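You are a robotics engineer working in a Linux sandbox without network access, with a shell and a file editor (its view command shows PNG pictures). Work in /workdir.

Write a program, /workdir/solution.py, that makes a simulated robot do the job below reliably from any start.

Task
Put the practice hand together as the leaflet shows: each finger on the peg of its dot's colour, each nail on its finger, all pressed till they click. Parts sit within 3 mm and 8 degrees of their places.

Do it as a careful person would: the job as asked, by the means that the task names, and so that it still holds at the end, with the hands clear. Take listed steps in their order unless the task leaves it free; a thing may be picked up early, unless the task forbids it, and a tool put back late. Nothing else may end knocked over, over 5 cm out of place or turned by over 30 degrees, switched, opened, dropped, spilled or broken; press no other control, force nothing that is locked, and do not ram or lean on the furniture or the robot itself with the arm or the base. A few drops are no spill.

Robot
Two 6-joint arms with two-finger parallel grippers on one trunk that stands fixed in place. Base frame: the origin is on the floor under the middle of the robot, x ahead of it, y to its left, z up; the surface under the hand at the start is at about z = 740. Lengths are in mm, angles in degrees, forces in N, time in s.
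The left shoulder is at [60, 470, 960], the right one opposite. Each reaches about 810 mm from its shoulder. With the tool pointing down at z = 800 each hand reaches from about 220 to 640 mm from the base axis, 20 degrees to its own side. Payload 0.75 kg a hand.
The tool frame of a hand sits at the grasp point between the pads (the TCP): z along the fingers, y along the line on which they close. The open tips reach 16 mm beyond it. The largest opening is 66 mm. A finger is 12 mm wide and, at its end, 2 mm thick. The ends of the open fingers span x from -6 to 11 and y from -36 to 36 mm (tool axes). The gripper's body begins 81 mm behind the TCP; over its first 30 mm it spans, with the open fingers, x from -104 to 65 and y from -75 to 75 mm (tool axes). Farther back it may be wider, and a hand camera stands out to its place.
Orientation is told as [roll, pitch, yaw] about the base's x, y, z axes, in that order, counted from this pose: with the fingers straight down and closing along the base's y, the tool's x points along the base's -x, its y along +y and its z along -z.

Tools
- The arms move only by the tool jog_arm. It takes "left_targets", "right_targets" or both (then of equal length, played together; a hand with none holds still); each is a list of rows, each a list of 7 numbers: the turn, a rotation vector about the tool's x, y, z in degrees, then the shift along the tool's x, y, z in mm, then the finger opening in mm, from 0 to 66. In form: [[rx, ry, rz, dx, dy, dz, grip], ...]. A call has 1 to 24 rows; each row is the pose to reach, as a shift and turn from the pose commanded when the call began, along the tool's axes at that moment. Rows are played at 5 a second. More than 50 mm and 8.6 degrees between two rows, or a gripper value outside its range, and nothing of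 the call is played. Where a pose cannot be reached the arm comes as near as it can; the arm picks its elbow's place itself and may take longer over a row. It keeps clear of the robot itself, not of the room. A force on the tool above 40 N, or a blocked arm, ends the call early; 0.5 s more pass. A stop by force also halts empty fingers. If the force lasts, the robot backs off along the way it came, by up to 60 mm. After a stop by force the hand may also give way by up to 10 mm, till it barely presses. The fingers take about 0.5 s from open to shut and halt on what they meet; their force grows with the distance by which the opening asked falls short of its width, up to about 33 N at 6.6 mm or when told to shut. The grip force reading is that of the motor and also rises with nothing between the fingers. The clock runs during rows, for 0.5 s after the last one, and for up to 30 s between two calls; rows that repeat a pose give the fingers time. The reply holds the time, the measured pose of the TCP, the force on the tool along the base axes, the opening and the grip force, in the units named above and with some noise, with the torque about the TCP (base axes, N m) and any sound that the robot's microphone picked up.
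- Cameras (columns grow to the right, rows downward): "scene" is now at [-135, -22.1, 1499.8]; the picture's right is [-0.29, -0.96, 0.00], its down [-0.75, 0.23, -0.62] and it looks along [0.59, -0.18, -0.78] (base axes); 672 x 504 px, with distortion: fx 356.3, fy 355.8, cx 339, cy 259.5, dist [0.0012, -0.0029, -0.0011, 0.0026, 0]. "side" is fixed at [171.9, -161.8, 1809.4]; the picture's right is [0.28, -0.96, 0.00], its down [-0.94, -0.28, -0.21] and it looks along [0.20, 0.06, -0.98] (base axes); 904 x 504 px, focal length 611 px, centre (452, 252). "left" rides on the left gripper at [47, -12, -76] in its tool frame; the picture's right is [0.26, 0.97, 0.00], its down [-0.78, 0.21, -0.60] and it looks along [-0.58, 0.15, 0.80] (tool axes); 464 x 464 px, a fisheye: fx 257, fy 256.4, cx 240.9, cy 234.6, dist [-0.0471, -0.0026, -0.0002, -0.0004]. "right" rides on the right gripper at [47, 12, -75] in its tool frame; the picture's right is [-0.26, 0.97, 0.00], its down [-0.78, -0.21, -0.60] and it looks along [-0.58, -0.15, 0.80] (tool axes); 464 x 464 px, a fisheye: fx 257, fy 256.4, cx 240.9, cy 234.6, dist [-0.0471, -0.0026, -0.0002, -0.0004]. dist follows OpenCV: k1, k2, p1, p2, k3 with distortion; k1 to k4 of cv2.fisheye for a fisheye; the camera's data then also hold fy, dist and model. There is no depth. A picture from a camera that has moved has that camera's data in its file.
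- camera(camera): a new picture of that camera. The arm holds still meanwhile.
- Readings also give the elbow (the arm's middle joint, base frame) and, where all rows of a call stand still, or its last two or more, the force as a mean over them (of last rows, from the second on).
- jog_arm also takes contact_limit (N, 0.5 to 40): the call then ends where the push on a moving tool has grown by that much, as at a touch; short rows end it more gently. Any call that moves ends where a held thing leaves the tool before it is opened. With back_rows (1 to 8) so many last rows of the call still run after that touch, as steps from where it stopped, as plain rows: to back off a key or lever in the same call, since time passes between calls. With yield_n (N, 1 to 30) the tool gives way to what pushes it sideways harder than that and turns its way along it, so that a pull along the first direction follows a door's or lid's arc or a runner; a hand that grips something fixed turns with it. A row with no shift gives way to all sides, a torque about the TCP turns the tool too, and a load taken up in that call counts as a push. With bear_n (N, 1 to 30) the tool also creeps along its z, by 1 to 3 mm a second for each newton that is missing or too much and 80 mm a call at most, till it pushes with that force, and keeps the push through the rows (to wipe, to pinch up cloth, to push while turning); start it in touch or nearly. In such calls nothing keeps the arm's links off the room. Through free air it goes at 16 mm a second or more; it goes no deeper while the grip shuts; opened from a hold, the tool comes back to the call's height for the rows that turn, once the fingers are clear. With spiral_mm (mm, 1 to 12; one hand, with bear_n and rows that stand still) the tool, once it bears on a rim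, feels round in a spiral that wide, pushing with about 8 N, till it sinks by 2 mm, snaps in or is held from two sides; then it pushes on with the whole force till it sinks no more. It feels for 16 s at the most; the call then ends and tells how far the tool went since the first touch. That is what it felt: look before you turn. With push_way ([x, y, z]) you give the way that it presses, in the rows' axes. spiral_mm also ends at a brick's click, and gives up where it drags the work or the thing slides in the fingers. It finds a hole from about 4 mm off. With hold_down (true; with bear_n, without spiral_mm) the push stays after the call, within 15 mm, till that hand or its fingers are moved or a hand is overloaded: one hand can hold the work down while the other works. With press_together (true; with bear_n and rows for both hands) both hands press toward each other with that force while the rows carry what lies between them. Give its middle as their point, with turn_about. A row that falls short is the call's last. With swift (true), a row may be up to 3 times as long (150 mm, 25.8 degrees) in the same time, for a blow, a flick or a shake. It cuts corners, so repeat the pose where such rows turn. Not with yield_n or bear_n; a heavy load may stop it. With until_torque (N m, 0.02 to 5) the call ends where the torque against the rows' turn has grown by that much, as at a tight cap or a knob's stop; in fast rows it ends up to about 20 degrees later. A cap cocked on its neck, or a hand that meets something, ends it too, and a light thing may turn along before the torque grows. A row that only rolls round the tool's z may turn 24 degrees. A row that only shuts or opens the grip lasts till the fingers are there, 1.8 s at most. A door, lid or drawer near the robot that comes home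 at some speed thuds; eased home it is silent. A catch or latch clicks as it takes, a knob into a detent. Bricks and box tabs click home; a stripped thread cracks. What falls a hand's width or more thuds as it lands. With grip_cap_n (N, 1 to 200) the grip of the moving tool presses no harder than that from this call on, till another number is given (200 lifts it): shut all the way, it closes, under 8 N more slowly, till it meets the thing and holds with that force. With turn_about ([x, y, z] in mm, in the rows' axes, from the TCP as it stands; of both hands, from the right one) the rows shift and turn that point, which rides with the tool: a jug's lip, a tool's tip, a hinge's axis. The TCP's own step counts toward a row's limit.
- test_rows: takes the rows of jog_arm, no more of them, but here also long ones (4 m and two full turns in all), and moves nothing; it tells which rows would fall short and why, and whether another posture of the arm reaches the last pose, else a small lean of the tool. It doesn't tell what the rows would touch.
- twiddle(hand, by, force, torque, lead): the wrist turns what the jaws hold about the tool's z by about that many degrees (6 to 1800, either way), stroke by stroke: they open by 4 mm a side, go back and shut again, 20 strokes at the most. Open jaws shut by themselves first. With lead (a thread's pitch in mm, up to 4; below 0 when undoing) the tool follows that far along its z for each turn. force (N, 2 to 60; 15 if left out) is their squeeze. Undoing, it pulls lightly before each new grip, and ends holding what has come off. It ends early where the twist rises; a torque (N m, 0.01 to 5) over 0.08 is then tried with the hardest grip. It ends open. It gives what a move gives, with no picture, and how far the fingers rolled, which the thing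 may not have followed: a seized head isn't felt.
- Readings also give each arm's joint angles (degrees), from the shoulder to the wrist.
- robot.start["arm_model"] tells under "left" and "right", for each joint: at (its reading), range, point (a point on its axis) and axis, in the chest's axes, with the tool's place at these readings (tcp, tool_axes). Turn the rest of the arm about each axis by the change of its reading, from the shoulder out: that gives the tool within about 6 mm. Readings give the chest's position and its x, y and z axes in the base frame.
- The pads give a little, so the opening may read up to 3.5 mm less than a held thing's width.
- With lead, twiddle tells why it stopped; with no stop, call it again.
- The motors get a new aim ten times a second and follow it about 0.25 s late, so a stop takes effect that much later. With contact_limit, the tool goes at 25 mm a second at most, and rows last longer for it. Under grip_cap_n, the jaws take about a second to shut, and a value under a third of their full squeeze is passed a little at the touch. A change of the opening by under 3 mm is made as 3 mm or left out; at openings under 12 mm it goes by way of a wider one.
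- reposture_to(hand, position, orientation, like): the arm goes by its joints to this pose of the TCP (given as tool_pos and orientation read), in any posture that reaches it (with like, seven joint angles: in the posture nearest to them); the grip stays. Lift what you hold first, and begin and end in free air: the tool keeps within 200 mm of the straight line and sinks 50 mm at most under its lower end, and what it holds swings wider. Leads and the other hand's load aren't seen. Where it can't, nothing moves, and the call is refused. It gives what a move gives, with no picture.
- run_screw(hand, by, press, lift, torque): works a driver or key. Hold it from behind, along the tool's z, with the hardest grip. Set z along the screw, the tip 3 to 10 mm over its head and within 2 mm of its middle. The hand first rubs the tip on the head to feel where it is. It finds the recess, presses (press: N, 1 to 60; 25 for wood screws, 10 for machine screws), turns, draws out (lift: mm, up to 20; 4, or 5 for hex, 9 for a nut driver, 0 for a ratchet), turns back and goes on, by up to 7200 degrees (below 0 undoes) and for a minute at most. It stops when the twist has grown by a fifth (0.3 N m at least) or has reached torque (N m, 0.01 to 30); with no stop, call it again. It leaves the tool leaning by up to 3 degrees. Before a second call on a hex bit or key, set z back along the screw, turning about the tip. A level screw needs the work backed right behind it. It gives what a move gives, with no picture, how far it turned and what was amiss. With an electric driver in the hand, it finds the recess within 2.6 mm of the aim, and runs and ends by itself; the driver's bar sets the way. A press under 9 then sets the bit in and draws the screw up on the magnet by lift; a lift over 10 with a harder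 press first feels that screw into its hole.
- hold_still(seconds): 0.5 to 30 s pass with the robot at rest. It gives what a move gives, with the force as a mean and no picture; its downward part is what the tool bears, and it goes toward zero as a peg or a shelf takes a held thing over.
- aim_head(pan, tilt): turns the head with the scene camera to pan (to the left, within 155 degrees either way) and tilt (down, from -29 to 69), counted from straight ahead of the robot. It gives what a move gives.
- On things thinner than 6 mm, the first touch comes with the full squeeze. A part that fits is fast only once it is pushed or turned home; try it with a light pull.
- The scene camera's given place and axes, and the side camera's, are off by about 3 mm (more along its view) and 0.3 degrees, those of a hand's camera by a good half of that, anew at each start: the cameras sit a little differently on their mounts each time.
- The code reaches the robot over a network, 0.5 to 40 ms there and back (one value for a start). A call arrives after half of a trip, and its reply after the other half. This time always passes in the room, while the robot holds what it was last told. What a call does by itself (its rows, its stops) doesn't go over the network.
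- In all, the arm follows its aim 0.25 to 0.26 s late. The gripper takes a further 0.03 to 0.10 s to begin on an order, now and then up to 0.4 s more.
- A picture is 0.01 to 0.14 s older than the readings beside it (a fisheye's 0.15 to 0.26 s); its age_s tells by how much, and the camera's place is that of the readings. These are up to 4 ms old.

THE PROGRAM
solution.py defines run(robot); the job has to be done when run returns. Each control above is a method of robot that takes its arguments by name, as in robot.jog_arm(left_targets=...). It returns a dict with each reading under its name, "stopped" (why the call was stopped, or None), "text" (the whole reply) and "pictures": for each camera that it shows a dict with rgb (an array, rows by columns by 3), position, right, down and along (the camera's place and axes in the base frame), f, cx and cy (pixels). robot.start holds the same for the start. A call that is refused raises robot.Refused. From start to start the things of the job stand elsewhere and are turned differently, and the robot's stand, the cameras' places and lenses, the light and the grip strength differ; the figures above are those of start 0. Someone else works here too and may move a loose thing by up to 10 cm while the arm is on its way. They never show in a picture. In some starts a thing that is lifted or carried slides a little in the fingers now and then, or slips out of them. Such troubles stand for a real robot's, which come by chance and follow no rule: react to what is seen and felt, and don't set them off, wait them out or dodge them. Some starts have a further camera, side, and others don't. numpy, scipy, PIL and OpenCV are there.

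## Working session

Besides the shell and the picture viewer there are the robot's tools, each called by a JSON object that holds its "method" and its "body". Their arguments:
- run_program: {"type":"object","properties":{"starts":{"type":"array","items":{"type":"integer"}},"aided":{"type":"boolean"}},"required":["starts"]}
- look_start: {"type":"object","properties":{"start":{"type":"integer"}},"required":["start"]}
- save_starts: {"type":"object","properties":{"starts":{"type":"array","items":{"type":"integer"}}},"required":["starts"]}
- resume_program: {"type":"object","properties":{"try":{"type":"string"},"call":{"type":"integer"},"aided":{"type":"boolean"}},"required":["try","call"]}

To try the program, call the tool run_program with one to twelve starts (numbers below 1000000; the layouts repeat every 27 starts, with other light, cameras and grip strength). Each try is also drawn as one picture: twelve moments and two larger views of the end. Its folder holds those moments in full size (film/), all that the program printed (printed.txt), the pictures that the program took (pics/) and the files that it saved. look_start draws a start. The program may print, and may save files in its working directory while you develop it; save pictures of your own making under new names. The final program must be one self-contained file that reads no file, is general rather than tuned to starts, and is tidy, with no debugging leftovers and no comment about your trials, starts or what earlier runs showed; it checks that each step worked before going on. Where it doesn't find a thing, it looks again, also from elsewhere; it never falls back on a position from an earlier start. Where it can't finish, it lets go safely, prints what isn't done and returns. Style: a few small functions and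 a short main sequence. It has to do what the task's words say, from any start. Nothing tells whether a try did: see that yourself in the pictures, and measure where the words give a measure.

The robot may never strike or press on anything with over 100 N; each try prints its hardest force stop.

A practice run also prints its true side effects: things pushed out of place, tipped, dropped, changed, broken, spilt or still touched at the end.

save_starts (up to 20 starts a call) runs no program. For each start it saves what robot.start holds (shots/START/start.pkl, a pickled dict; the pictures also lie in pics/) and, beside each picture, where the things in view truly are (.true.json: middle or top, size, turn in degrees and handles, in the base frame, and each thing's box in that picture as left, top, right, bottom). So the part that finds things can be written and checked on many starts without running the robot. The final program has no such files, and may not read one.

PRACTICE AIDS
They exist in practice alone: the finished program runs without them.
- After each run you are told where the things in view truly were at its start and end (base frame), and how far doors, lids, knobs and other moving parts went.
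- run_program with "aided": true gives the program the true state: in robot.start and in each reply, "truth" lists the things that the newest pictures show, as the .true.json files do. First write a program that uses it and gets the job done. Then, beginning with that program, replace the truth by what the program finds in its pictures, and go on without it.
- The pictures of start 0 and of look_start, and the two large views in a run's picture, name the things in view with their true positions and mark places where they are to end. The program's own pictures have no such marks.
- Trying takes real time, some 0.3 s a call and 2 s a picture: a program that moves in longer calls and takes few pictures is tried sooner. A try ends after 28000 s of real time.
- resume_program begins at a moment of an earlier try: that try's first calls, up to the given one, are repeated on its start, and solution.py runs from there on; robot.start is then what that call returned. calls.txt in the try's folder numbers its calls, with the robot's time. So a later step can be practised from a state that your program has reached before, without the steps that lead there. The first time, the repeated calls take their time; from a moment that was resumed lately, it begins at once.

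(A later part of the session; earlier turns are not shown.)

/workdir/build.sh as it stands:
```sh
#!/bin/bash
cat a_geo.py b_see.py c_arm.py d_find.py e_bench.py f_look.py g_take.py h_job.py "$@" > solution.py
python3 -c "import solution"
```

```bash
cd /workdir && cat f_look.py g_take.py
```

```text
# ------------------------------------------------------- looking for the parts

SWEEP = [np.array((x, y)) for x in (330, 180, 480, 620) for y in range(280, -760, -130)]


def middle_of(name, pose):
    return place(pose, corners_of(SHAPES[name]).mean(0))[:2]


def settled(pose):
    """A fitted pose, made level and set on the table or the plate if it is nearly so."""
    floor = TABLE + PLATE * (pose[2, 3] > TABLE + PLATE / 2)
    return level(twist(z=floor - pose[2, 3]) @ pose) if tilt(pose) < 6 and abs(floor - pose[2, 3]) < 4 else pose


def read_dot(bench, view, spot):
    """The name and pose of the finger that lies face up at a spot, or None twice."""
    found = [(45, None, None)]
    for name, turn in itertools.product((name for name in FINGERS if name not in bench.mounted), (0, 180)):
        guess = view.search(SHAPES[name], spot @ twist(rz=turn) @ lying(name), 14, (-4, 0, 4), 2)
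        pose, share = view.fit(SHAPES[name], guess, (6, 6, 2, .3, .3, 8), (8, 6, 4, 2, 2))
        if share > .72 and view.shows(FINGERS[name][4], place(pose, DOT)):
            found.append((view.agreement(SHAPES[name], pose).sum(), name, level(pose)))
    return max(found, key=first)[1:]


def weigh(view, name, rest, guess):
    """Fit a part that lies in a given way: how well that agrees with the picture, the way, and the spot."""
    shape = moved(loose_shape(name), rest)
    doubt = (6, 6, 4, 12, 5, 8) if name in FINGERS else (5, 5, 2, 3, 3, 12)
    spot = view.fit(shape, guess, doubt, (8, 6, 4, 2, 2))[0]
    return (view.agreement(shape, spot) - .3).sum(), rest, spot


def weigh_all(view, name, spot):
    """The best fits of a part at a spot, of all the ways that it can lie and be turned."""
    ray, fits = view.pose[:3, 3] - spot[:3, 3], []
    for rest, turn in itertools.product(rests(name), range(0, 360, 180 if name in FINGERS else 45)):
        height = place(rest, corners_of(SHAPES[name]).mean(0))[2] - seen_at(name)
        fits.append(weigh(view, name, rest, twist(*ray[:2] * height / ray[2]) @ spot @ twist(rz=turn)))
    return sorted(fits, key=first, reverse=True)[:16]


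def weigh_leaning(before, view, name, guess):
    """Like weigh, for a part that may lean on something: its attitude comes from a second view."""
    pose = view.fit(loose_shape(name), guess, (8, 8, 8, 30, 30, 30), (14, 10, 8, 6, 4, 3, 2, 2), [before])[0]
    rest = lying(name, bank(pose), -np.degrees(np.arcsin(pose[2, 0])))
    score, rest, spot = weigh(before, name, rest, pose @ inv(rest))
    return score - 12, rest, spot


def examine(bench, name, before, fits, swing):
    """Take a second look from another side at what may be a fallen part; its name and pose, or None twice."""
    view = bench.look_at(fits[0][2][:2, 3], 85, swing + (45 if swing < 30 else -45), 40)
    with contextlib.suppress(Trouble):
        find_hand(bench, view, 8)
    if name in FINGERS:
        view.hiding += bench.standing()[1:]
        face_up = read_dot(bench, view, level(fits[0][2]))
        if face_up[0]:
            return face_up
    found = []
    for score, rest, spot in fits + [weigh_leaning(before, view, name, spot @ rest) for _, rest, spot in fits]:
        more, _, spot = weigh(view, name, rest, spot)
        on_a_corner = abs(np.sin(np.radians(2 * bank(spot @ rest)))) * (name in FINGERS)
        found.append(((score + more) * (1 - on_a_corner / 4), settled(spot) @ rest))
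    score, pose = max(found, key=first)
    if name in FINGERS and tilt(pose) < 25 and not view.shows(FINGERS[name][4], place(pose, DOT)):
        return None, None
    return (name, pose) if score > (40 if name in FINGERS else 20) else (None, None)


def likely_spots(bench, name):
    """Where to look for a part first: where it was last, then at what the head's camera saw."""
    spots = [spot[:2, 3] for spot in bench.spots_like(name, bench.overview)[:8]]
    if name in bench.last_seen:
        last = bench.last_seen[name]
        spots = sorted(spots, key=lambda spot: norm(spot - last))
        return spots if spots and norm(spots[0] - last) < 40 else [last] + spots
    return sorted(spots, key=lambda spot: any(norm(spot - other) < 25 for other in bench.last_seen.values()))


def scan(bench, name, targets, swing):
    """Look at some spots from close by till a part is found, however it lies; its pose, or None."""
    done = []
    while targets and len(done) < 50:
        target, *targets = targets
        if any(norm(target - spot) < 15 for spot in done) or bench.depth_behind_leaflet(target) > 20:
            continue
        done.append(target)
        view = bench.look_at(target, 120, swing)
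        if name in FINGERS:
            view.hiding += bench.standing()[1:]
        for spot in sorted(bench.spots_like(name, view), key=lambda spot: norm(spot[:2, 3] - target))[:8]:
            away = norm(spot[:2, 3] - target)
            if away > 170:
                break
            found, pose = read_dot(bench, view, spot) if name in FINGERS else (None, None)
            if found is None:
                fits = weigh_all(view, name, spot)
                if fits[0][0] < (8 if name in FINGERS else 5):
                    continue
                if away > 35:
                    targets.insert(len(targets) * (name in FINGERS), spot[:2, 3])
                else:
                    found, pose = examine(bench, name, view, fits, swing)
            if pose is not None:
                bench.last_seen[found] = middle_of(found, pose)
                done.append(bench.last_seen[found])
                if found == name:
                    return pose
    return None


def locate(bench, name):
    """Find a loose part: at the likely spots, there again from other sides, then all over the table."""
    spots = likely_spots(bench, name)
    for targets, swing in ((spots, 0), (spots[:2], 65), (spots[:2], -65), (SWEEP, 0)):
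        pose = scan(bench, name, targets, swing + (0, -25, 25)[bench.attempt % 3])
        if pose is not None:
            return pose
    raise Trouble("it is not to be seen")


def refit(view, name, pose, span):
    """Correct a loose part's pose from a close view; it keeps its attitude unless another fits much better."""
    attitude = inv(level(pose)) @ pose
    shape = moved(loose_shape(name), attitude)
    kept, share = view.fit(shape, view.search(shape, level(pose), span, (-4, 0, 4)), (5, 5, 2, .3, .3, 5))
    tilted, tilted_share = view.fit(shape, kept, (5, 5, 8, 4, 8, 5), (10, 6, 4, 3, 2, 2))
    if max(share, tilted_share) < .42:
        raise Trouble("it is not where it was")
    return (tilted if name in FINGERS and tilted_share > share + .15 else level(kept)) @ attitude


def find_holder(bench, view, span=0):
    """Correct the holder's pose from a close view, and learn the order of the nails on it."""
    holder, rack = bench.holder, bench.rack
    if span:
        holder = view.search(holder_shape(())[:1], holder, span, (-4, 0, 4), 2)
    if rack is None:
        seen = [view.colours(place(holder @ post, NAIL_TOP)) for post in POSTS]
        mismatch, rack = min((sum(colours[name] for colours, name in zip(seen, rack)), rack)
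                             for rack in itertools.permutations(NAILS))
        if mismatch > 1.1:
            raise Trouble("the nails do not show on the holder")
    shape = bench.nail_holder(rack)
    holder, share = view.fit(shape, view.search(shape, holder, 4, (-2, 0, 2), 1), (5, 5, 4 if span else 1, .3, .3, 3))
    if share < .6:
        raise Trouble("the nail holder is not where it was")
    bench.holder, bench.rack = level(holder), rack


def find_hand(bench, view, span=0):
    """Correct the base's pose from a close view."""
    hand, base = bench.hand(), bench.base
    if span:
        base = view.fit(hand, view.search(hand, base, span, (-3, 0, 3), 2), (5, 5, 4, .3, .3, 3), (8, 6, 4, 3))[0]
    base, share = view.fit(hand, level(base), (2, 2, 2, .2, .2, .6))
    if share < .6:
        raise Trouble("the base is not where it was")
    bench.base = base


def find_play(bench, view, finger):
    """Note how far a finger is turned on its peg."""
    peg = twist(-ROOT_TO_PEG)
    pose, share = view.fit(moved(SHAPES[finger], inv(peg)), bench.base @ bench.mounted[finger] @ peg,
                           (.3, .3, .1, .1, .1, 1.5), (6, 4, 3, 2))
    if share > .55:
        slot = place(inv(bench.seat(finger) @ peg) @ pose, (ROOT_TO_PEG + TIP_TO_SLOT - FINGERS[finger][0], 0, 0))
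        bench.mounted[finger] = SEATS[finger] @ peg @ twist(rz=np.degrees(slot[1] / slot[0])) @ inv(peg)


# ------------------------------------------------------------ taking the parts

def grip_at(along, height, turn=0, pitch=0, roll=0):
    """The tool's pose in a part's frame, the tips of the jaws at a given place."""
    return twist(along, 0, height, rz=turn) @ twist(ry=pitch) @ twist(rx=roll) @ twist(PAD_X, 0, TIP_Z) @ DOWN


# cost; the tool in the part's frame, before and after the jaws have squared the part; the jaws' opening
Grip = collections.namedtuple("Grip", "cost open shut opening")
FITTING = {**dict.fromkeys(FINGERS, Grip(0, grip_at(-28, 2.8), grip_at(-28, 2.8), 30)),
           **dict.fromkeys(NAILS, Grip(0, grip_at(-1, -1), grip_at(-1, -1), 28))}
SPOTS = np.array([twist(x, y, rz=turn) for x in range(260, 590, 20) for y in range(-740, 300, 20)
                  for turn in range(0, 360, 30)])


def is_ready(bench, name, pose):
    """Whether the right hand can take a part that lies so in the grip that it is fitted with."""
    grip, tool = FITTING[name], pose @ FITTING[name].open
    room = clearance(bench.room(middle_of(name, pose)), place(tool, gripper_points(grip.opening)))
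    return abs(bank(pose)) < 9 and tilt(pose) < 32 and room > 0 and bench.right.reaches(tool)


def holds_on(name, pose):
    """Where a part can be held: cost, the point, the jaws' turn and skew, how far they reach past it, the width."""
    skews = (0, 15, -15, 30, -30)
    if name in FINGERS:
        length = FINGERS[name][0]
        return [(cost, place(pose, (along, 0, 7.8)), turn, skew, 5, 20) for turn in (0, 180) for skew in skews
                for cost, along in ((0, -.45 * length), (.5, -15), (.6, 22 - length))]
    steep, leaning = abs(pose[2, 0]) > .55, abs(pose[2, 1]) > .26
    point = place(pose, (-5 + 5 * steep * pose[2, 0], 0, 1)) + .7 * UP
    return ([(1 + 10 * steep, point, turn, 0, depth, 27.3) for turn in (90, -90) for depth in (5, 3.3)]
            + [(10 * leaning, point, turn, skew, 3.5, 17) for turn in (0, 180) for skew in skews])


def grips_on(bench, name, pose):
    """The grips on a loose part that have room; the straighter and deeper, the cheaper."""
    room, grips = bench.room(middle_of(name, pose)) + (.7 if name in FINGERS else 0), []
    ways = itertools.product(holds_on(name, pose), (0, 15, -15, 30, -30, -41, 45), (0, 8, -8, 16, -16), (10, 5))
    for (cost, point, turn, skew, depth, width), pitch, roll, play in ways:
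        opening, anchor = width + play + abs(skew) / 4, twist(*point, rz=heading(pose))
        tool, shut = (anchor @ grip_at(0, 0, turn + k * skew, pitch, roll) @ twist(z=depth) for k in (1, 0))
        lift = twist(z=max(0, -clearance(room, place(tool, gripper_points(opening)))))
        bite = TIP_Z - (inv(lift @ tool) @ anchor)[2, 3]
        if name in FINGERS:
            askew = (bank(pose) - (-roll if turn else roll) + 45) % 90 - 45
            shut = anchor @ twist(rx=askew) @ inv(anchor) @ shut
        if bite > 1.5:
            cost += abs(pitch) / 25 + abs(roll) / 8 + abs(skew) / 15 + (play < 10) * 2.5 + max(0, 4 - bite) / 2
            grips.append(Grip(cost + bench.chance(), inv(pose) @ lift @ tool, inv(pose) @ lift @ shut, opening))
    return grips


def better_lies(name, pose):
    """Ways to let go of a part so that it comes to lie face up, or nearer to that, with their costs.

    A finger that is far from that is stood on its tip, leaning so that it sinks on to its underside.
    """
    now, rolls = abs(bank(pose)), (20, 42) if name in FINGERS else (45, 70, 80, 90)
    return [(0, lying(name, 0, -9 * (name in NAILS))), (8 + now / 12, lying(name, bank(pose))),
            *((roll / 12, lying(name, side * roll)) for roll in rolls for side in (1, -1) if roll < now - 22),
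            *((lean / 10, twist(-17) @ lying(name, 0, -lean)) for lean in (58, 66) if name in FINGERS and now > 60)]


def good_spots(bench, name, pose, room):
    """Free level places where the right hand can take a part well, the nearest first.

    A fallen part goes some way off and well inside the arm's range, where there is more choice of grips.
    """
    spots, grip, rest = SPOTS.copy(), FITTING[name], rests(name)[0]
    stretch, away = (560, 0) if tilt(pose) < 60 else (480, bench.random.uniform(40, 120))
    spots = spots[bench.right.stretch(twist(z=TABLE) @ spots @ rest @ grip.open) < stretch]
    spots[:, 2, 3] = room[cells(spots[:, :2, 3])]
    spine = cells(place(spots, [(x * np.ptp(corners_of(SHAPES[name])[:, 0]), 0, 0) for x in (-.45, -.2, 0, .2, .45)]))
    even = (grown(room, 22)[spine].max(1) + grown(-room, 16)[spine].max(1) < 1) & (spots[:, 2, 3] < TABLE + PLATE + 4)
    spots = spots[even]
    spots = spots[clearance(grown(room, 10), place(spots @ rest @ grip.open, gripper_points(grip.opening)), 10) > 0]
    turns = np.degrees(np.arctan2(spots[:, 1, 0], spots[:, 0, 0]))
    distance = norm(np.c_[spots[:, :2, 3] - middle_of(name, pose), wrap(turns - heading(pose)) / 2], axis=1)
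    return spots[np.argsort(np.abs(distance - away) + 10 * (spots[:, 2, 3] - TABLE))]


def way_out(tool):
    """Two poses for leaving a part; if the jaws lean sideways, the upper one first rolls it on."""
    aside = twist(*-20 * tool[2, 1] * tool[:2, 1]) @ tool
    return aside, aside @ twist(z=-30)


def plan_relay(bench, name, pose, grips, arms):
    """How a part is best laid down anew: the arm, the grip, the new spot, and the tool's pose for letting go."""
    room = bench.room(middle_of(name, pose))
    spots, roomy, plans = good_spots(bench, name, pose, room), grown(room, 8), []
    for grip, (cost, lie) in itertools.product(grips, better_lies(name, pose)):
        drop = max(0, .7 - place(lie @ grip.shut, gripper_points(grip.opening - 5))[:, 2].min())
        if drop < 6 and tilt(lie @ grip.shut @ DOWN) < 84.5:
            plans.append((grip.cost + cost + drop / 2, grip, twist(z=drop) @ lie @ grip.shut))
    for (_, grip, release), arm in itertools.product(sorted(plans, key=first), arms):
        near = spots[arm.stretch(spots @ release) < 580]
        if len(near) and (arm.hold is not None or arm.reaches(pose @ grip.open)):
            for tool in (release, *way_out(release)):
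                near = near[clearance(roomy, place(near @ tool, gripper_points(grip.opening - 5))) > 0]
            for spot in (near[k] for k in np.unique(np.geomspace(1, 2000, 50).astype(int)) - 1 if k < len(near)):
                if arm.reaches(spot @ release) and bench.right.reaches(spot @ rests(name)[0] @ FITTING[name].open, 6):
                    return arm, grip, spot, spot @ release
    raise Trouble("no hand can bring it to a better place")


def take_hold(arm, pose, grip, lifts, sink=0):
    """Go down the last bit, shut the jaws on a part and lift it gently."""
    if arm.creep(twist(z=sink / 2) @ pose @ grip.open, .7) > 2.5:
        raise Trouble("the jaws do not get round it")
    if sink:
        arm.move(twist(z=-sink) @ pose @ grip.open, .3, .15, touching=True)
    arm.open(0)
    if not 4 < arm.width < grip.opening - 3:
        raise Trouble("the jaws missed it")
    arm.hold, start = inv(grip.shut) @ grip.open @ inv(arm.pose) @ pose, arm.pose
    for height in lifts:
        arm.move(twist(z=height) @ start, .4, .2)


def pick_up(bench, arm, name, pose, grip):
    """Close in on a loose part by sight and take it; for a flat nail the jaws go down till they touch."""
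    bench.use(arm).grip = grip.opening
    bench.travel(arm, arm.drawn_in(pose @ grip.open @ twist(z=-45)))
    for back, span in ((35, 15), (18, 4)):
        arm.move(pose @ grip.open @ twist(z=-back), last=.3)
        pose = refit(arm.look(), name, pose, span)
    tips, part = place(pose @ grip.open, gripper_points(grip.opening)), place(pose, corners_of(loose_shape(name)))
    take_hold(arm, pose, grip, (10,), 2.5 * (name in NAILS and tips[:, 2].min() < part[:, 2].min() + 1.5))
    bench.loose = [spot for spot in bench.loose if norm(spot[:2, 3] - middle_of(name, pose)) > 22]


def put_down(bench, name, arm, spot, release):
    """Lay the held part on a spot and draw the jaws away from it."""
    bench.travel(bench.use(arm), twist(z=25) @ release)
    arm.creep(twist(z=5) @ release, 1)
    arm.move(release, .4, .2, touching=True)
    arm.hold, bench.last_seen[name] = None, spot[:2, 3]
    arm.open(arm.width + 8)
    aside, back = way_out(arm.pose)
    arm.move(aside, .6, .3, touching=True)
    arm.move(arm.drawn_in(back), 1, .5)


def take_from_holder(bench, name):
    """Take a nail off its post; whether it was there."""
    arm, grip = bench.use(bench.right), FITTING[name]
    arm.grip = grip.opening
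    over = twist(18 + (0, 12, -10)[bench.attempt % 3], 0, 48 + 10 * (bench.attempt % 2))
    bench.travel(arm, arm.drawn_in(bench.holder @ over @ grip.open))
    find_holder(bench, arm.look(), 24)
    post = POSTS[bench.rack.index(name)]
    for height in (22, 9):
        arm.move(twist(z=height) @ bench.holder @ post @ grip.open, last=.3)
        view = arm.look()
        find_holder(bench, view)
        nail = bench.holder @ post
        if not view.shows(name, place(nail, NAIL_TOP)) or view.agreement(SHAPES[name], nail).mean() < .15:
            bench.last_seen.setdefault(name, nail[:2, 3])
            return False
    take_hold(arm, nail, grip, (4, 9, 16))
    return True


def fetch(bench, name):
    """Take a part in the right hand; one that lies awkwardly is first laid down better."""
    by_holder = name not in bench.last_seen or norm(bench.last_seen[name] - bench.holder[:2, 3]) < 100
    if name in NAILS and by_holder and take_from_holder(bench, name):
        return
    for _ in range(6):
        pose = locate(bench, name)
        if is_ready(bench, name, pose):
            return pick_up(bench, bench.right, name, pose, FITTING[name])
        arm, grip, spot, release = plan_relay(bench, name, pose, grips_on(bench, name, pose), (bench.right, bench.left))
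        pick_up(bench, arm, name, pose, grip)
        put_down(bench, name, arm, spot, release)
    raise Trouble("it does not come to lie well")


def empty_hands(bench, name):
    """Lay a part that is still held on a free bit of the table."""
    for arm in (bench.right, bench.left):
        if arm.hold is not None:
            grip = Grip(0, inv(arm.hold), inv(arm.hold), arm.width + 11)
            *_, spot, release = plan_relay(bench, name, arm.pose @ arm.hold, [grip], [arm])
            put_down(bench, name, arm, spot, release)
```

```bash
cd /workdir && cat h_job.py; cat dev.py x12.py x13.py x14.py
```

```text
# ----------------------------------------------------------- fitting the parts

def sight(bench, name, span=0):
    """Look at the held part and at its seat: the part's shift and turn from there."""
    arm = bench.right
    view = arm.look()
    doubt = (3, .7, 1.5, 1.5, 3, 1) if name in FINGERS else (3, 1, .6, 1, 3, 1)
    pose, share = view.fit(SHAPES[name], arm.pose @ arm.hold, doubt, (10, 6, 4, 3, 2, 2))
    if share < .55:
        raise Trouble("it is not where it was in the jaws")
    arm.hold = inv(arm.pose) @ pose
    view.hiding += moved(SHAPES[name], pose, 3)
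    find_hand(bench, view, span)
    if name in NAILS:
        find_play(bench, view, NAILS[name][0])
    return untwist(inv(bench.seat(name)) @ pose)


def lower_into_place(bench, name):
    """Bring the held part over its seat by sight, then lower it till its peg or tab is well in.

    Feeling for a slot can turn the finger, so a nail is first tried a few times without that.
    """
    arm = bench.right
    hover, steps, inside = (6.5, (4.5, 2.5, 1), 2.6) if name in FINGERS else (9.5, (6, 3.5, 1), 4.2)

    def tool(height):
        return twist(z=height) @ bench.seat(name) @ inv(arm.hold)

    def gap():
        return arm.pose[2, 3] - tool(0)[2, 3]

    bench.travel(arm, arm.drawn_in(tool(42)))
    sight(bench, name, 14)
    arm.move(arm.drawn_in(tool(24)), last=.3)
    sight(bench, name)
    arm.creep(tool(hover + 4), 1)
    sight(bench, name)
    for tries in range(15):
        arm.creep(tool(hover), .4)
        miss = sight(bench, name)
        if norm(miss[:2]) < 1 and abs(miss[5]) < 1:
            for height in steps:
                if gap() < height + 4.5:
                    arm.move(tool(height), .3, .15, touching=True)
            if gap() > inside and name in FINGERS:
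                arm.press([6])
            elif gap() > inside and tries > 2:
                arm.feel()
            miss = sight(bench, name)
            if miss[2] < inside and norm(miss[:2]) < 2.5:
                return
            arm.rise(hover + 1 - miss[2])
    raise Trouble("it does not go into its seat")


def straighten(bench, nail):
    """With a nail's tab in the slot, draw its finger back if that has turned on its peg."""
    for _ in range(3):
        askew = (bench.base @ SEATS[nail] - bench.seat(nail))[:2, 3]
        if norm(askew) > 1.2:
            bench.right.move(twist(*askew) @ bench.right.pose, .3, .15, touching=True)
            sight(bench, nail)


def let_go(arm):
    arm.hold = None
    arm.open(arm.width + 8)
    arm.move(twist(z=20) @ arm.pose, .6, .3)


def press_home(bench, name):
    """Press on a part with the tips of the shut jaws."""
    arm, due = bench.right, bench.link.clicks + 1
    tool = bench.seat(name) @ (grip_at(-ROOT_TO_PEG, 17.5) if name in FINGERS else grip_at(-1, 4))
    arm.open(0)
    if arm.width > 3:
        raise Trouble("the jaws do not shut")
    arm.creep(twist(z=4) @ tool, .8)
    arm.move(tool, .3, .15, touching=True)
    arm.press((8, 14, 20, 26, 32, 38, 52), due)
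    arm.rise(8)


def is_in_place(bench, name, aslant=False):
    """Look down on a part's seat, along it or aslant, and note whether the part is there."""
    arm = bench.use(bench.right)
    arm.grip = 50
    swing = np.copysign(60, -heading(SEATS[name]) - 30) * aslant
    over = arm.drawn_in(bench.seat(name) @ twist(rz=swing) @ grip_at(-25, 40))
    if norm(over[:2, 3] - arm.pose[:2, 3]) > 45:
        bench.travel(arm, over)
    else:
        arm.move(over)
    view = arm.look()
    jaws = view.hiding
    view.hiding = jaws + moved(SHAPES[name], bench.seat(name), 3)
    find_hand(bench, view, 6)
    if name in NAILS:
        find_play(bench, view, NAILS[name][0])
    view.hiding = jaws + [piece for nail in bench.mounted if nail in NAILS and nail != name
                          for piece in moved(SHAPES[nail], bench.seat(nail), 3)]
    pose, share = view.fit(SHAPES[name], bench.seat(name), (2, 2, 1, 1, 1, 3))
    miss = untwist(inv(bench.seat(name)) @ pose)
    colour, point = (FINGERS[name][4], DOT) if name in FINGERS else (name, NAIL_TOP)
    close = norm(miss[:3] * (1, 1, .7)) < 2.8 and norm(miss[3:]) < 7
    if not (share > .55 and close and view.shows(colour, place(pose, point))):
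        bench.mounted.pop(name, None)
        return False
    bench.mounted[name] = inv(bench.base) @ bench.seat(name)
    if name in FINGERS:
        find_play(bench, view, name)
    return True


def click_home(bench, name, due):
    """Press till the clicks that are due have been heard: this part first, then any that may have come loose."""
    under = [NAILS[name][0]] if name in NAILS else []
    for part in [name, *under, *(other for other in bench.mounted if other not in (name, *under))]:
        if bench.link.clicks < due and is_in_place(bench, part):
            press_home(bench, part)
    return bench.link.clicks >= due


# ----------------------------------------------------------------- the job

def back_off(bench):
    """Lift any hand that is low down straight up."""
    for arm in (bench.right, bench.left):
        if arm.pose[2, 3] < CRUISE:
            arm.relax()
            arm.play([arm.joints_for(arm.drawn_in(twist(z=30) @ arm.pose)) + arm.lead(arm.q)])


def is_well_held(arm, name):
    """Whether the jaws hold a part about as it has to be held for fitting."""
    if arm.hold is None:
        return False
    off = untwist(arm.hold @ FITTING[name].shut)
    return norm(off[:3] / ((8, 8, 5) if name in FINGERS else (5, 5, 3))) < 1 and norm(off[3:]) < 10


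def put_on(bench, name, regrip):
    """Fetch a part unless it is in the jaws already, set it on its seat and press it."""
    if regrip or not is_well_held(bench.right, name):
        empty_hands(bench, name)
        fetch(bench, name)
    bench.last_seen[name] = middle_of(name, bench.seat(name))
    lower_into_place(bench, name)
    if name in NAILS:
        straighten(bench, name)
    let_go(bench.right)
    press_home(bench, name)


def assemble(bench, name):
    """Fetch a part, fit it and press it home; after any trouble look afresh and try again."""
    due = bench.link.clicks + 1
    for attempt in range(8):
        try:
            bench.attempt = attempt
            if attempt:
                back_off(bench)
            if attempt or name in FINGERS:
                bench.survey()
            may_be_there = (attempt or name in bench.mounted) and bench.right.hold is None and bench.left.hold is None
            if not (may_be_there and is_in_place(bench, name) and is_in_place(bench, name, name in NAILS)):
                put_on(bench, name, regrip=attempt % 2 == 0)
                if not is_in_place(bench, name):
                    raise Trouble("it did not stay in its seat")
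            return click_home(bench, name, due)
        except Trouble as trouble:
            print("%s: %s" % (name, trouble))
            if isinstance(trouble, Slip):
                bench.last_seen[name] = trouble.where
    return False


def clear_away(bench, name):
    """Lay down what is held and take both hands clear; whether that worked."""
    for _ in range(3):
        try:
            back_off(bench)
            empty_hands(bench, name)
            bench.park(bench.right)
            bench.park(bench.left)
            return True
        except Trouble as trouble:
            print("clearing away: %s" % trouble)
    return False


def run(robot):
    """Fit the parts in the leaflet's order; any that fail get a second turn."""
    bench, undone = Bench(robot), list(SHAPES)
    for name in 2 * undone:
        if name in undone and (name in FINGERS or NAILS[name][0] in bench.mounted):
            if assemble(bench, name):
                undone.remove(name)
            elif not clear_away(bench, name):
                break
    clear_away(bench, name)
    print("not done: " + ", ".join(undone) if undone else "all ten parts are in place and have clicked")


import pickle, time, sys, traceback
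np.set_printoptions(precision=2, suppress=True, linewidth=200)
LOG = []; STATE = dict(bench=None, calls=0, t0=time.time())
def overlay(view, items, s=2):
    im = cv2.resize(np.clip(view.image, 0, 255).astype(np.uint8)[..., ::-1], None, fx=s, fy=s, interpolation=cv2.INTER_CUBIC)
    for pixels in items:
        for u in pixels:
            cv2.circle(im, tuple(int(v) for v in ((u + .5) * s - .5) * 16), 12, (0, 255, 255), -1, cv2.LINE_AA, 4)
    return np.ascontiguousarray(im[::-1, ::-1]) if view.fisheye else im
def log(*a):
    print(*a, file=STATE['file']); STATE['file'].flush()
def eul(p): return np.r_[p[:3, 3], Rotation.from_matrix(p[:3, :3]).as_euler('xyz', degrees=True)].round(1)
def shape_name(shape):
    return 'base' if shape[0] is BASE[0] else next((n for n, s in SHAPES.items() if s is shape), 'other')
_fit = View.fit
def fit(self, shape, guess, doubt, reaches=(6, 4, 3, 2, 2), also=()):
    pose, share = _fit(self, shape, guess, doubt, reaches, also)
    who = sys._getframe(1).f_code.co_name
    if who in ('weigh', 'read_dot') or also: return pose, share
    note(self, who, shape, guess, pose, share)
    return pose, share
def note(self, who, shape, guess, pose, share):
    if not hasattr(self, 'number'):
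        self.number = len(LOG); self.marks = []
        LOG.append(dict(tag=who, view={k: v for k, v in self.__dict__.items() if k not in ('hiding', 'marks', 'image')}, fits=[], mounted=dict(STATE['bench'].mounted) if STATE['bench'] else {}, tool=getattr(self, 'tool', None)))
        LOG[-1]['view']['image'] = np.clip(self.image.round(), 0, 255).astype(np.uint8)
    e = LOG[self.number]
    e['fits'].append((who, shape_name(shape), guess, pose, share))
    px = self.outline(shape, pose)[1]
    if share > .3: self.marks.append(px)
    cv2.imwrite(f"ov_{self.number:03d}_{e['tag']}.jpg", overlay(self, self.marks))
    log(f'   [{self.number}] {who} {shape_name(shape)} {share:.2f} n{len(px)}', untwist(inv(guess) @ pose))
View.fit = fit
_read_dot = read_dot
def read_dot(bench, view, spot):
    name, pose = _read_dot(bench, view, spot)
    if name: note(view, 'read_dot', SHAPES[name], pose, pose, .99)
    return name, pose
_look_at = Bench.look_at
def look_at(self, spot, *a):
    v = _look_at(self, spot, *a); log('  look_at', spot, v.tool[0]); note(v, 'look', [Piece([oblong(3, 3, 0)], GREY)], twist(*spot, TABLE), twist(*spot, TABLE), .5); STATE['view'] = v; return v
Bench.look_at = look_at
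_examine = examine
def examine(bench, name, before, fits, *a):
    log('   fits', [(round(f[0]), round(bank(f[2] @ f[1]))) for f in sorted(fits, key=first)[::-1][:4]])
    name, r = _examine(bench, name, before, fits, *a)
    if r is not None: note(STATE['view'], 'examine', loose_shape(name), r, r, STATE['view'].agreement(loose_shape(name), r).mean())
    return name, r
_look = Arm.look
def look(self):
    v = _look(self); v.tool = (self.name, self.pose, self.width, self.q, self.offset, self.mount); return v
Arm.look = look
_rect = rectangle
def rectangle(*a):
    r = _rect(*a); log('   rectangle', a[1], round(r[0], 2), untwist(r[1])); return r
_move = Arm.move
def move(self, goal, *a, **k):
    q0, aim0 = self.q, self.aim
    _move(self, goal, *a, **k)
    if STATE.get('moves', True):
        log('         mv', sys._getframe(1).f_code.co_name, self.name[0], 'miss', place(self.pose, (0, 0, TIP_Z)) - place(goal, (0, 0, TIP_Z)), 'st', round(self.stretch(goal)), 'want', (self.joints_for(goal) - q0)[:3], 'short', (self.joints_for(goal) - self.q), 'trim', self.trim, 'slack', self.slack)
Arm.move = move
_call = Link.call
def call(self, control, **kw):
    r = _call(self, control, **kw)
    STATE['calls'] += 1; STATE['clock'] = r.get('clock', STATE.get('clock'))
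    if r.get('truth'): STATE['truth'] = r['truth']
    f = sys._getframe(1); chain = []
    while f and len(chain) < 5: chain.append(f.f_code.co_name); f = f.f_back
    extra = [l for l in r['text'].split('\n') if not l.startswith(('left_', 'right_', 'chest', 'head ', 'clock', 'right joints', 'left joints', 'stops so')) and l.strip() and 'picture' not in l]
    if extra and control != 'camera' or 'heard' in r['text'] or 'press' in chain or 'feel' in chain:
        n = 'left' if 'left_targets' in kw else 'right'
        log('      ', STATE['calls'], [c for c in chain if c not in ('jog', 'play', 'g')][:2], r.get(n + '_tool_pos'), 'F', r.get(n + '_force'), 'w', r.get(n + '_gripper_width'), [e[:100] for e in extra] or '')
    return r
Link.call = call
_sight = sight
def sight(*a):
    r = _sight(*a); log('      miss', r, 'hold', untwist(inv(a[0].right.hold) @ DOWN @ twist(-PAD_X, 0, -TIP_Z))); return r
_terr = Trouble.__init__
def terr(self, *a): _terr(self, *a); log('TROUBLE', *a, 'call', STATE['calls'])
Trouble.__init__ = terr
def traced(f):
    def g(*a, **k):
        names = [x for x in a if isinstance(x, str)] + [x.name for x in a if isinstance(x, Arm)]
        b = STATE['bench']
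        log(f.__name__, *names, 'call', STATE['calls'], 'clock', STATE.get('clock'), 'real', round(time.time() - STATE['t0']))
        if f.__name__ == 'assemble' and not STATE.get('resumed'): checkpoint(a[1])
        r = f(*a, **k)
        if f.__name__ == 'plan_relay': log('   plan', r[0].name, 'cost %.1f' % r[1].cost, 'tool', eul(a[2] @ r[1].open @ DOWN), 'open', r[1].opening, 'release', eul(r[3] @ DOWN), 'lie', eul(r[3] @ inv(r[1].shut)))
        if f.__name__ in ('locate', 'examine'): p = r[1] if isinstance(r, tuple) else r; log('   at', p if p is None else eul(p), [(t['centre'], t['yaw'], t['tilt']) for t in STATE.get('truth', []) if a[1] in t['name']])
        if f.__name__ == 'take_hold': log('   width', a[0].width, 'off', untwist(a[0].hold @ a[2].shut))
        if f.__name__ == 'is_in_place':
            log('   ->', r, 'clicks', b.link.clicks, 'of', len(b.mounted), 'askew', untwist(inv(SEATS[a[1]]) @ b.mounted.get(a[1], SEATS[a[1]]))[[1, 5]], [(t['name'], t['centre'], t['yaw'], t['tilt']) for t in STATE.get('truth', []) if a[1] in t['name'] or 'base' in t['name']])
        return r
    g.__name__ = f.__name__
    return g
def checkpoint(name):
    import os
    if os.path.exists(f'state_{name}.pkl'): name += '2'
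    b = STATE['bench']
    d = {k: v for k, v in b.__dict__.items() if k not in ('link', 'right', 'left')} | dict(overview=None)
    arms = {n: {k: v for k, v in getattr(b, n).__dict__.items() if k not in ('link', 'reply')} for n in ('right', 'left')}
    pickle.dump((d, arms, STATE['calls'], b.link.clicks), open(f'state_{name}.pkl', 'wb'))
def revive(robot, path):
    d, arms, STATE['calls'], clicks = pickle.load(open(path, 'rb'))
    b = Bench.__new__(Bench); b.__dict__.update(d); b.link = Link(robot); b.link.clicks = clicks
    for n, s in arms.items():
        A = Arm.__new__(Arm); A.__dict__.update(s); A.link = b.link; A.reply = robot.start; setattr(b, n, A)
        if 'lead' in s: del A.lead; A.trim, A.slack = np.zeros(6), np.array([.13, .1, .03, .13, .2, .13]); A.hold = None; A.read(robot.start); A.relax()
    if not hasattr(b, 'random'): b.random, b.attempt, b.overview, b.last_seen, b.loose = np.random.default_rng(0), 0, None, {}, []
    STATE['bench'] = b
    return b
for _n in 'locate examine take_hold pick_up plan_relay fetch take_from_holder lower_into_place let_go press_home is_in_place assemble put_down clear_away straighten turn_back'.split():
    if _n in globals(): globals()[_n] = traced(globals()[_n])
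Bench.calibrate = traced(Bench.calibrate)
_init = Bench.__init__
def init(self, robot):
    _init(self, robot); STATE['bench'] = self
Bench.__init__ = init
_run = run
def run(robot):
    STATE['file'] = open('log.txt', 'w')
    try:
        (main if 'main' in globals() else _run)(robot)
    except BaseException:
        log(traceback.format_exc()); raise
    finally:
        pickle.dump(LOG, open('log.pkl', 'wb'))


def resumed_bench(robot, mounted):
    robot.jog_arm(right_targets=[[0, 0, 0, 0, 0, -30, 66]] * 4)
    r = robot.jog_arm(left_targets=[[0, 0, 0, 0, 0, 0, 66]] * 4)
    pictures = {n: robot.camera(camera=n)['pictures'][n] for n in ('left', 'right')}
    robot.start.update({k: v for k, v in r.items() if k.startswith(('left_', 'right_'))}, pictures=pictures)
    bench = Bench(robot); STATE['resumed'] = True
    bench.mounted = {name: SEATS[name] for name in mounted}
    bench.link.clicks = len(mounted)
    bench.rack = ('purple', 'red', 'white', 'teal', 'pink')
    bench.survey()
    bench.use(bench.right)
    return bench


def main(robot):
    bench = resumed_bench(robot, [*FINGERS, 'white', 'pink'])
    bench.last_seen['red'] = middle_of('red', bench.seat('red'))
    for name in ('white', 'pink'): is_in_place(bench, name, True)
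    is_in_place(bench, 'red', True)
    log('RESULT', assemble(bench, 'red'))
    for name in ('teal', 'purple'): log('RESULT', assemble(bench, name))
    for name in NAILS: is_in_place(bench, name, True)
    clear_away(bench, 'red')


DROPPED = set()
DROP_NAMES = list(SHAPES)
_lower = lower_into_place
def lower_into_place(bench, name):
    if name in DROPPED or name not in DROP_NAMES:
        return _lower(bench, name)
    DROPPED.add(name)
    arm = bench.right
    rng = np.random.default_rng(int(abs(bench.link.start['right_tool_pos'][0]) * 10) * 11 + list(SHAPES).index(name))
    tool = lambda h: twist(z=h) @ bench.seat(name) @ inv(arm.hold)
    bench.travel(arm, arm.drawn_in(tool(42))); sight(bench, name, 14)
    h = rng.uniform(10, 42); off = rng.normal(size=2) * h / 8
    arm.creep(arm.drawn_in(twist(*off) @ tool(h)), 1)
    log('DROP', name, 'height %.0f' % h, off)
    arm.hold = None
    arm.open(arm.width + 5)
    raise Slip(arm.pose[:2, 3])
_ex = examine
def examine(bench, name, before, fits, swing):
    r = _ex(bench, name, before, fits, swing)
    LOG[-1]['examine'] = dict(name=name, before=before.number, fits=fits, result=r, truth=STATE.get('truth'), base=bench.base, holder=bench.holder, rack=bench.rack, last_seen=dict(bench.last_seen), loose=list(bench.loose), leaflet=bench.leaflet)
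    return r
SWEEP[:] = SWEEP[2:6]
```

```bash
cd /workdir && ./build.sh && cp solution.py old/v12/solution_clean.py && awk 'length > 120' solution.py | wc -l && wc -l solution.py && python3 -m pyflakes solution.py 2>&1 | head; cat ev.sh
```

```text
0
1559 solution.py
python3.13: No module named pyflakes
#!/bin/bash
for d in "$@"; do echo == $d; grep -E "^DROP|^RESULT|TROUBLE|   plan |   at |   width|Traceback|Error|-> |force" $d/log.txt | uniq | python3 -c "
import sys,re
for l in sys.stdin:
    l=l.rstrip(); n=[float(x) for x in re.findall(r'-?\d+\.?\d*(?:e[-+]\d+)?',l)]
    if l.startswith('   at [') : print('  at %.0f,%.0f,%.0f bank %.0f pitch %.0f yaw %.0f'%tuple(n[:6]), '| true tilt %.0f'%n[-1] if len(n)>6 else '', end='')
    elif l.startswith('   plan'): print(' | %s c%.1f tool %.0f,%.0f open %.0f rel %.0f,%.0f lie %.0f,%.0f z%.1f bank %.0f'%(l.split()[1][0],n[0],n[4],n[5],n[7],n[11],n[12],n[14],n[15],n[16],n[17]), end='')
    elif l.startswith('   width'): print(' | w %.1f'%n[0])
    else: print(l[:130])
"; done
```

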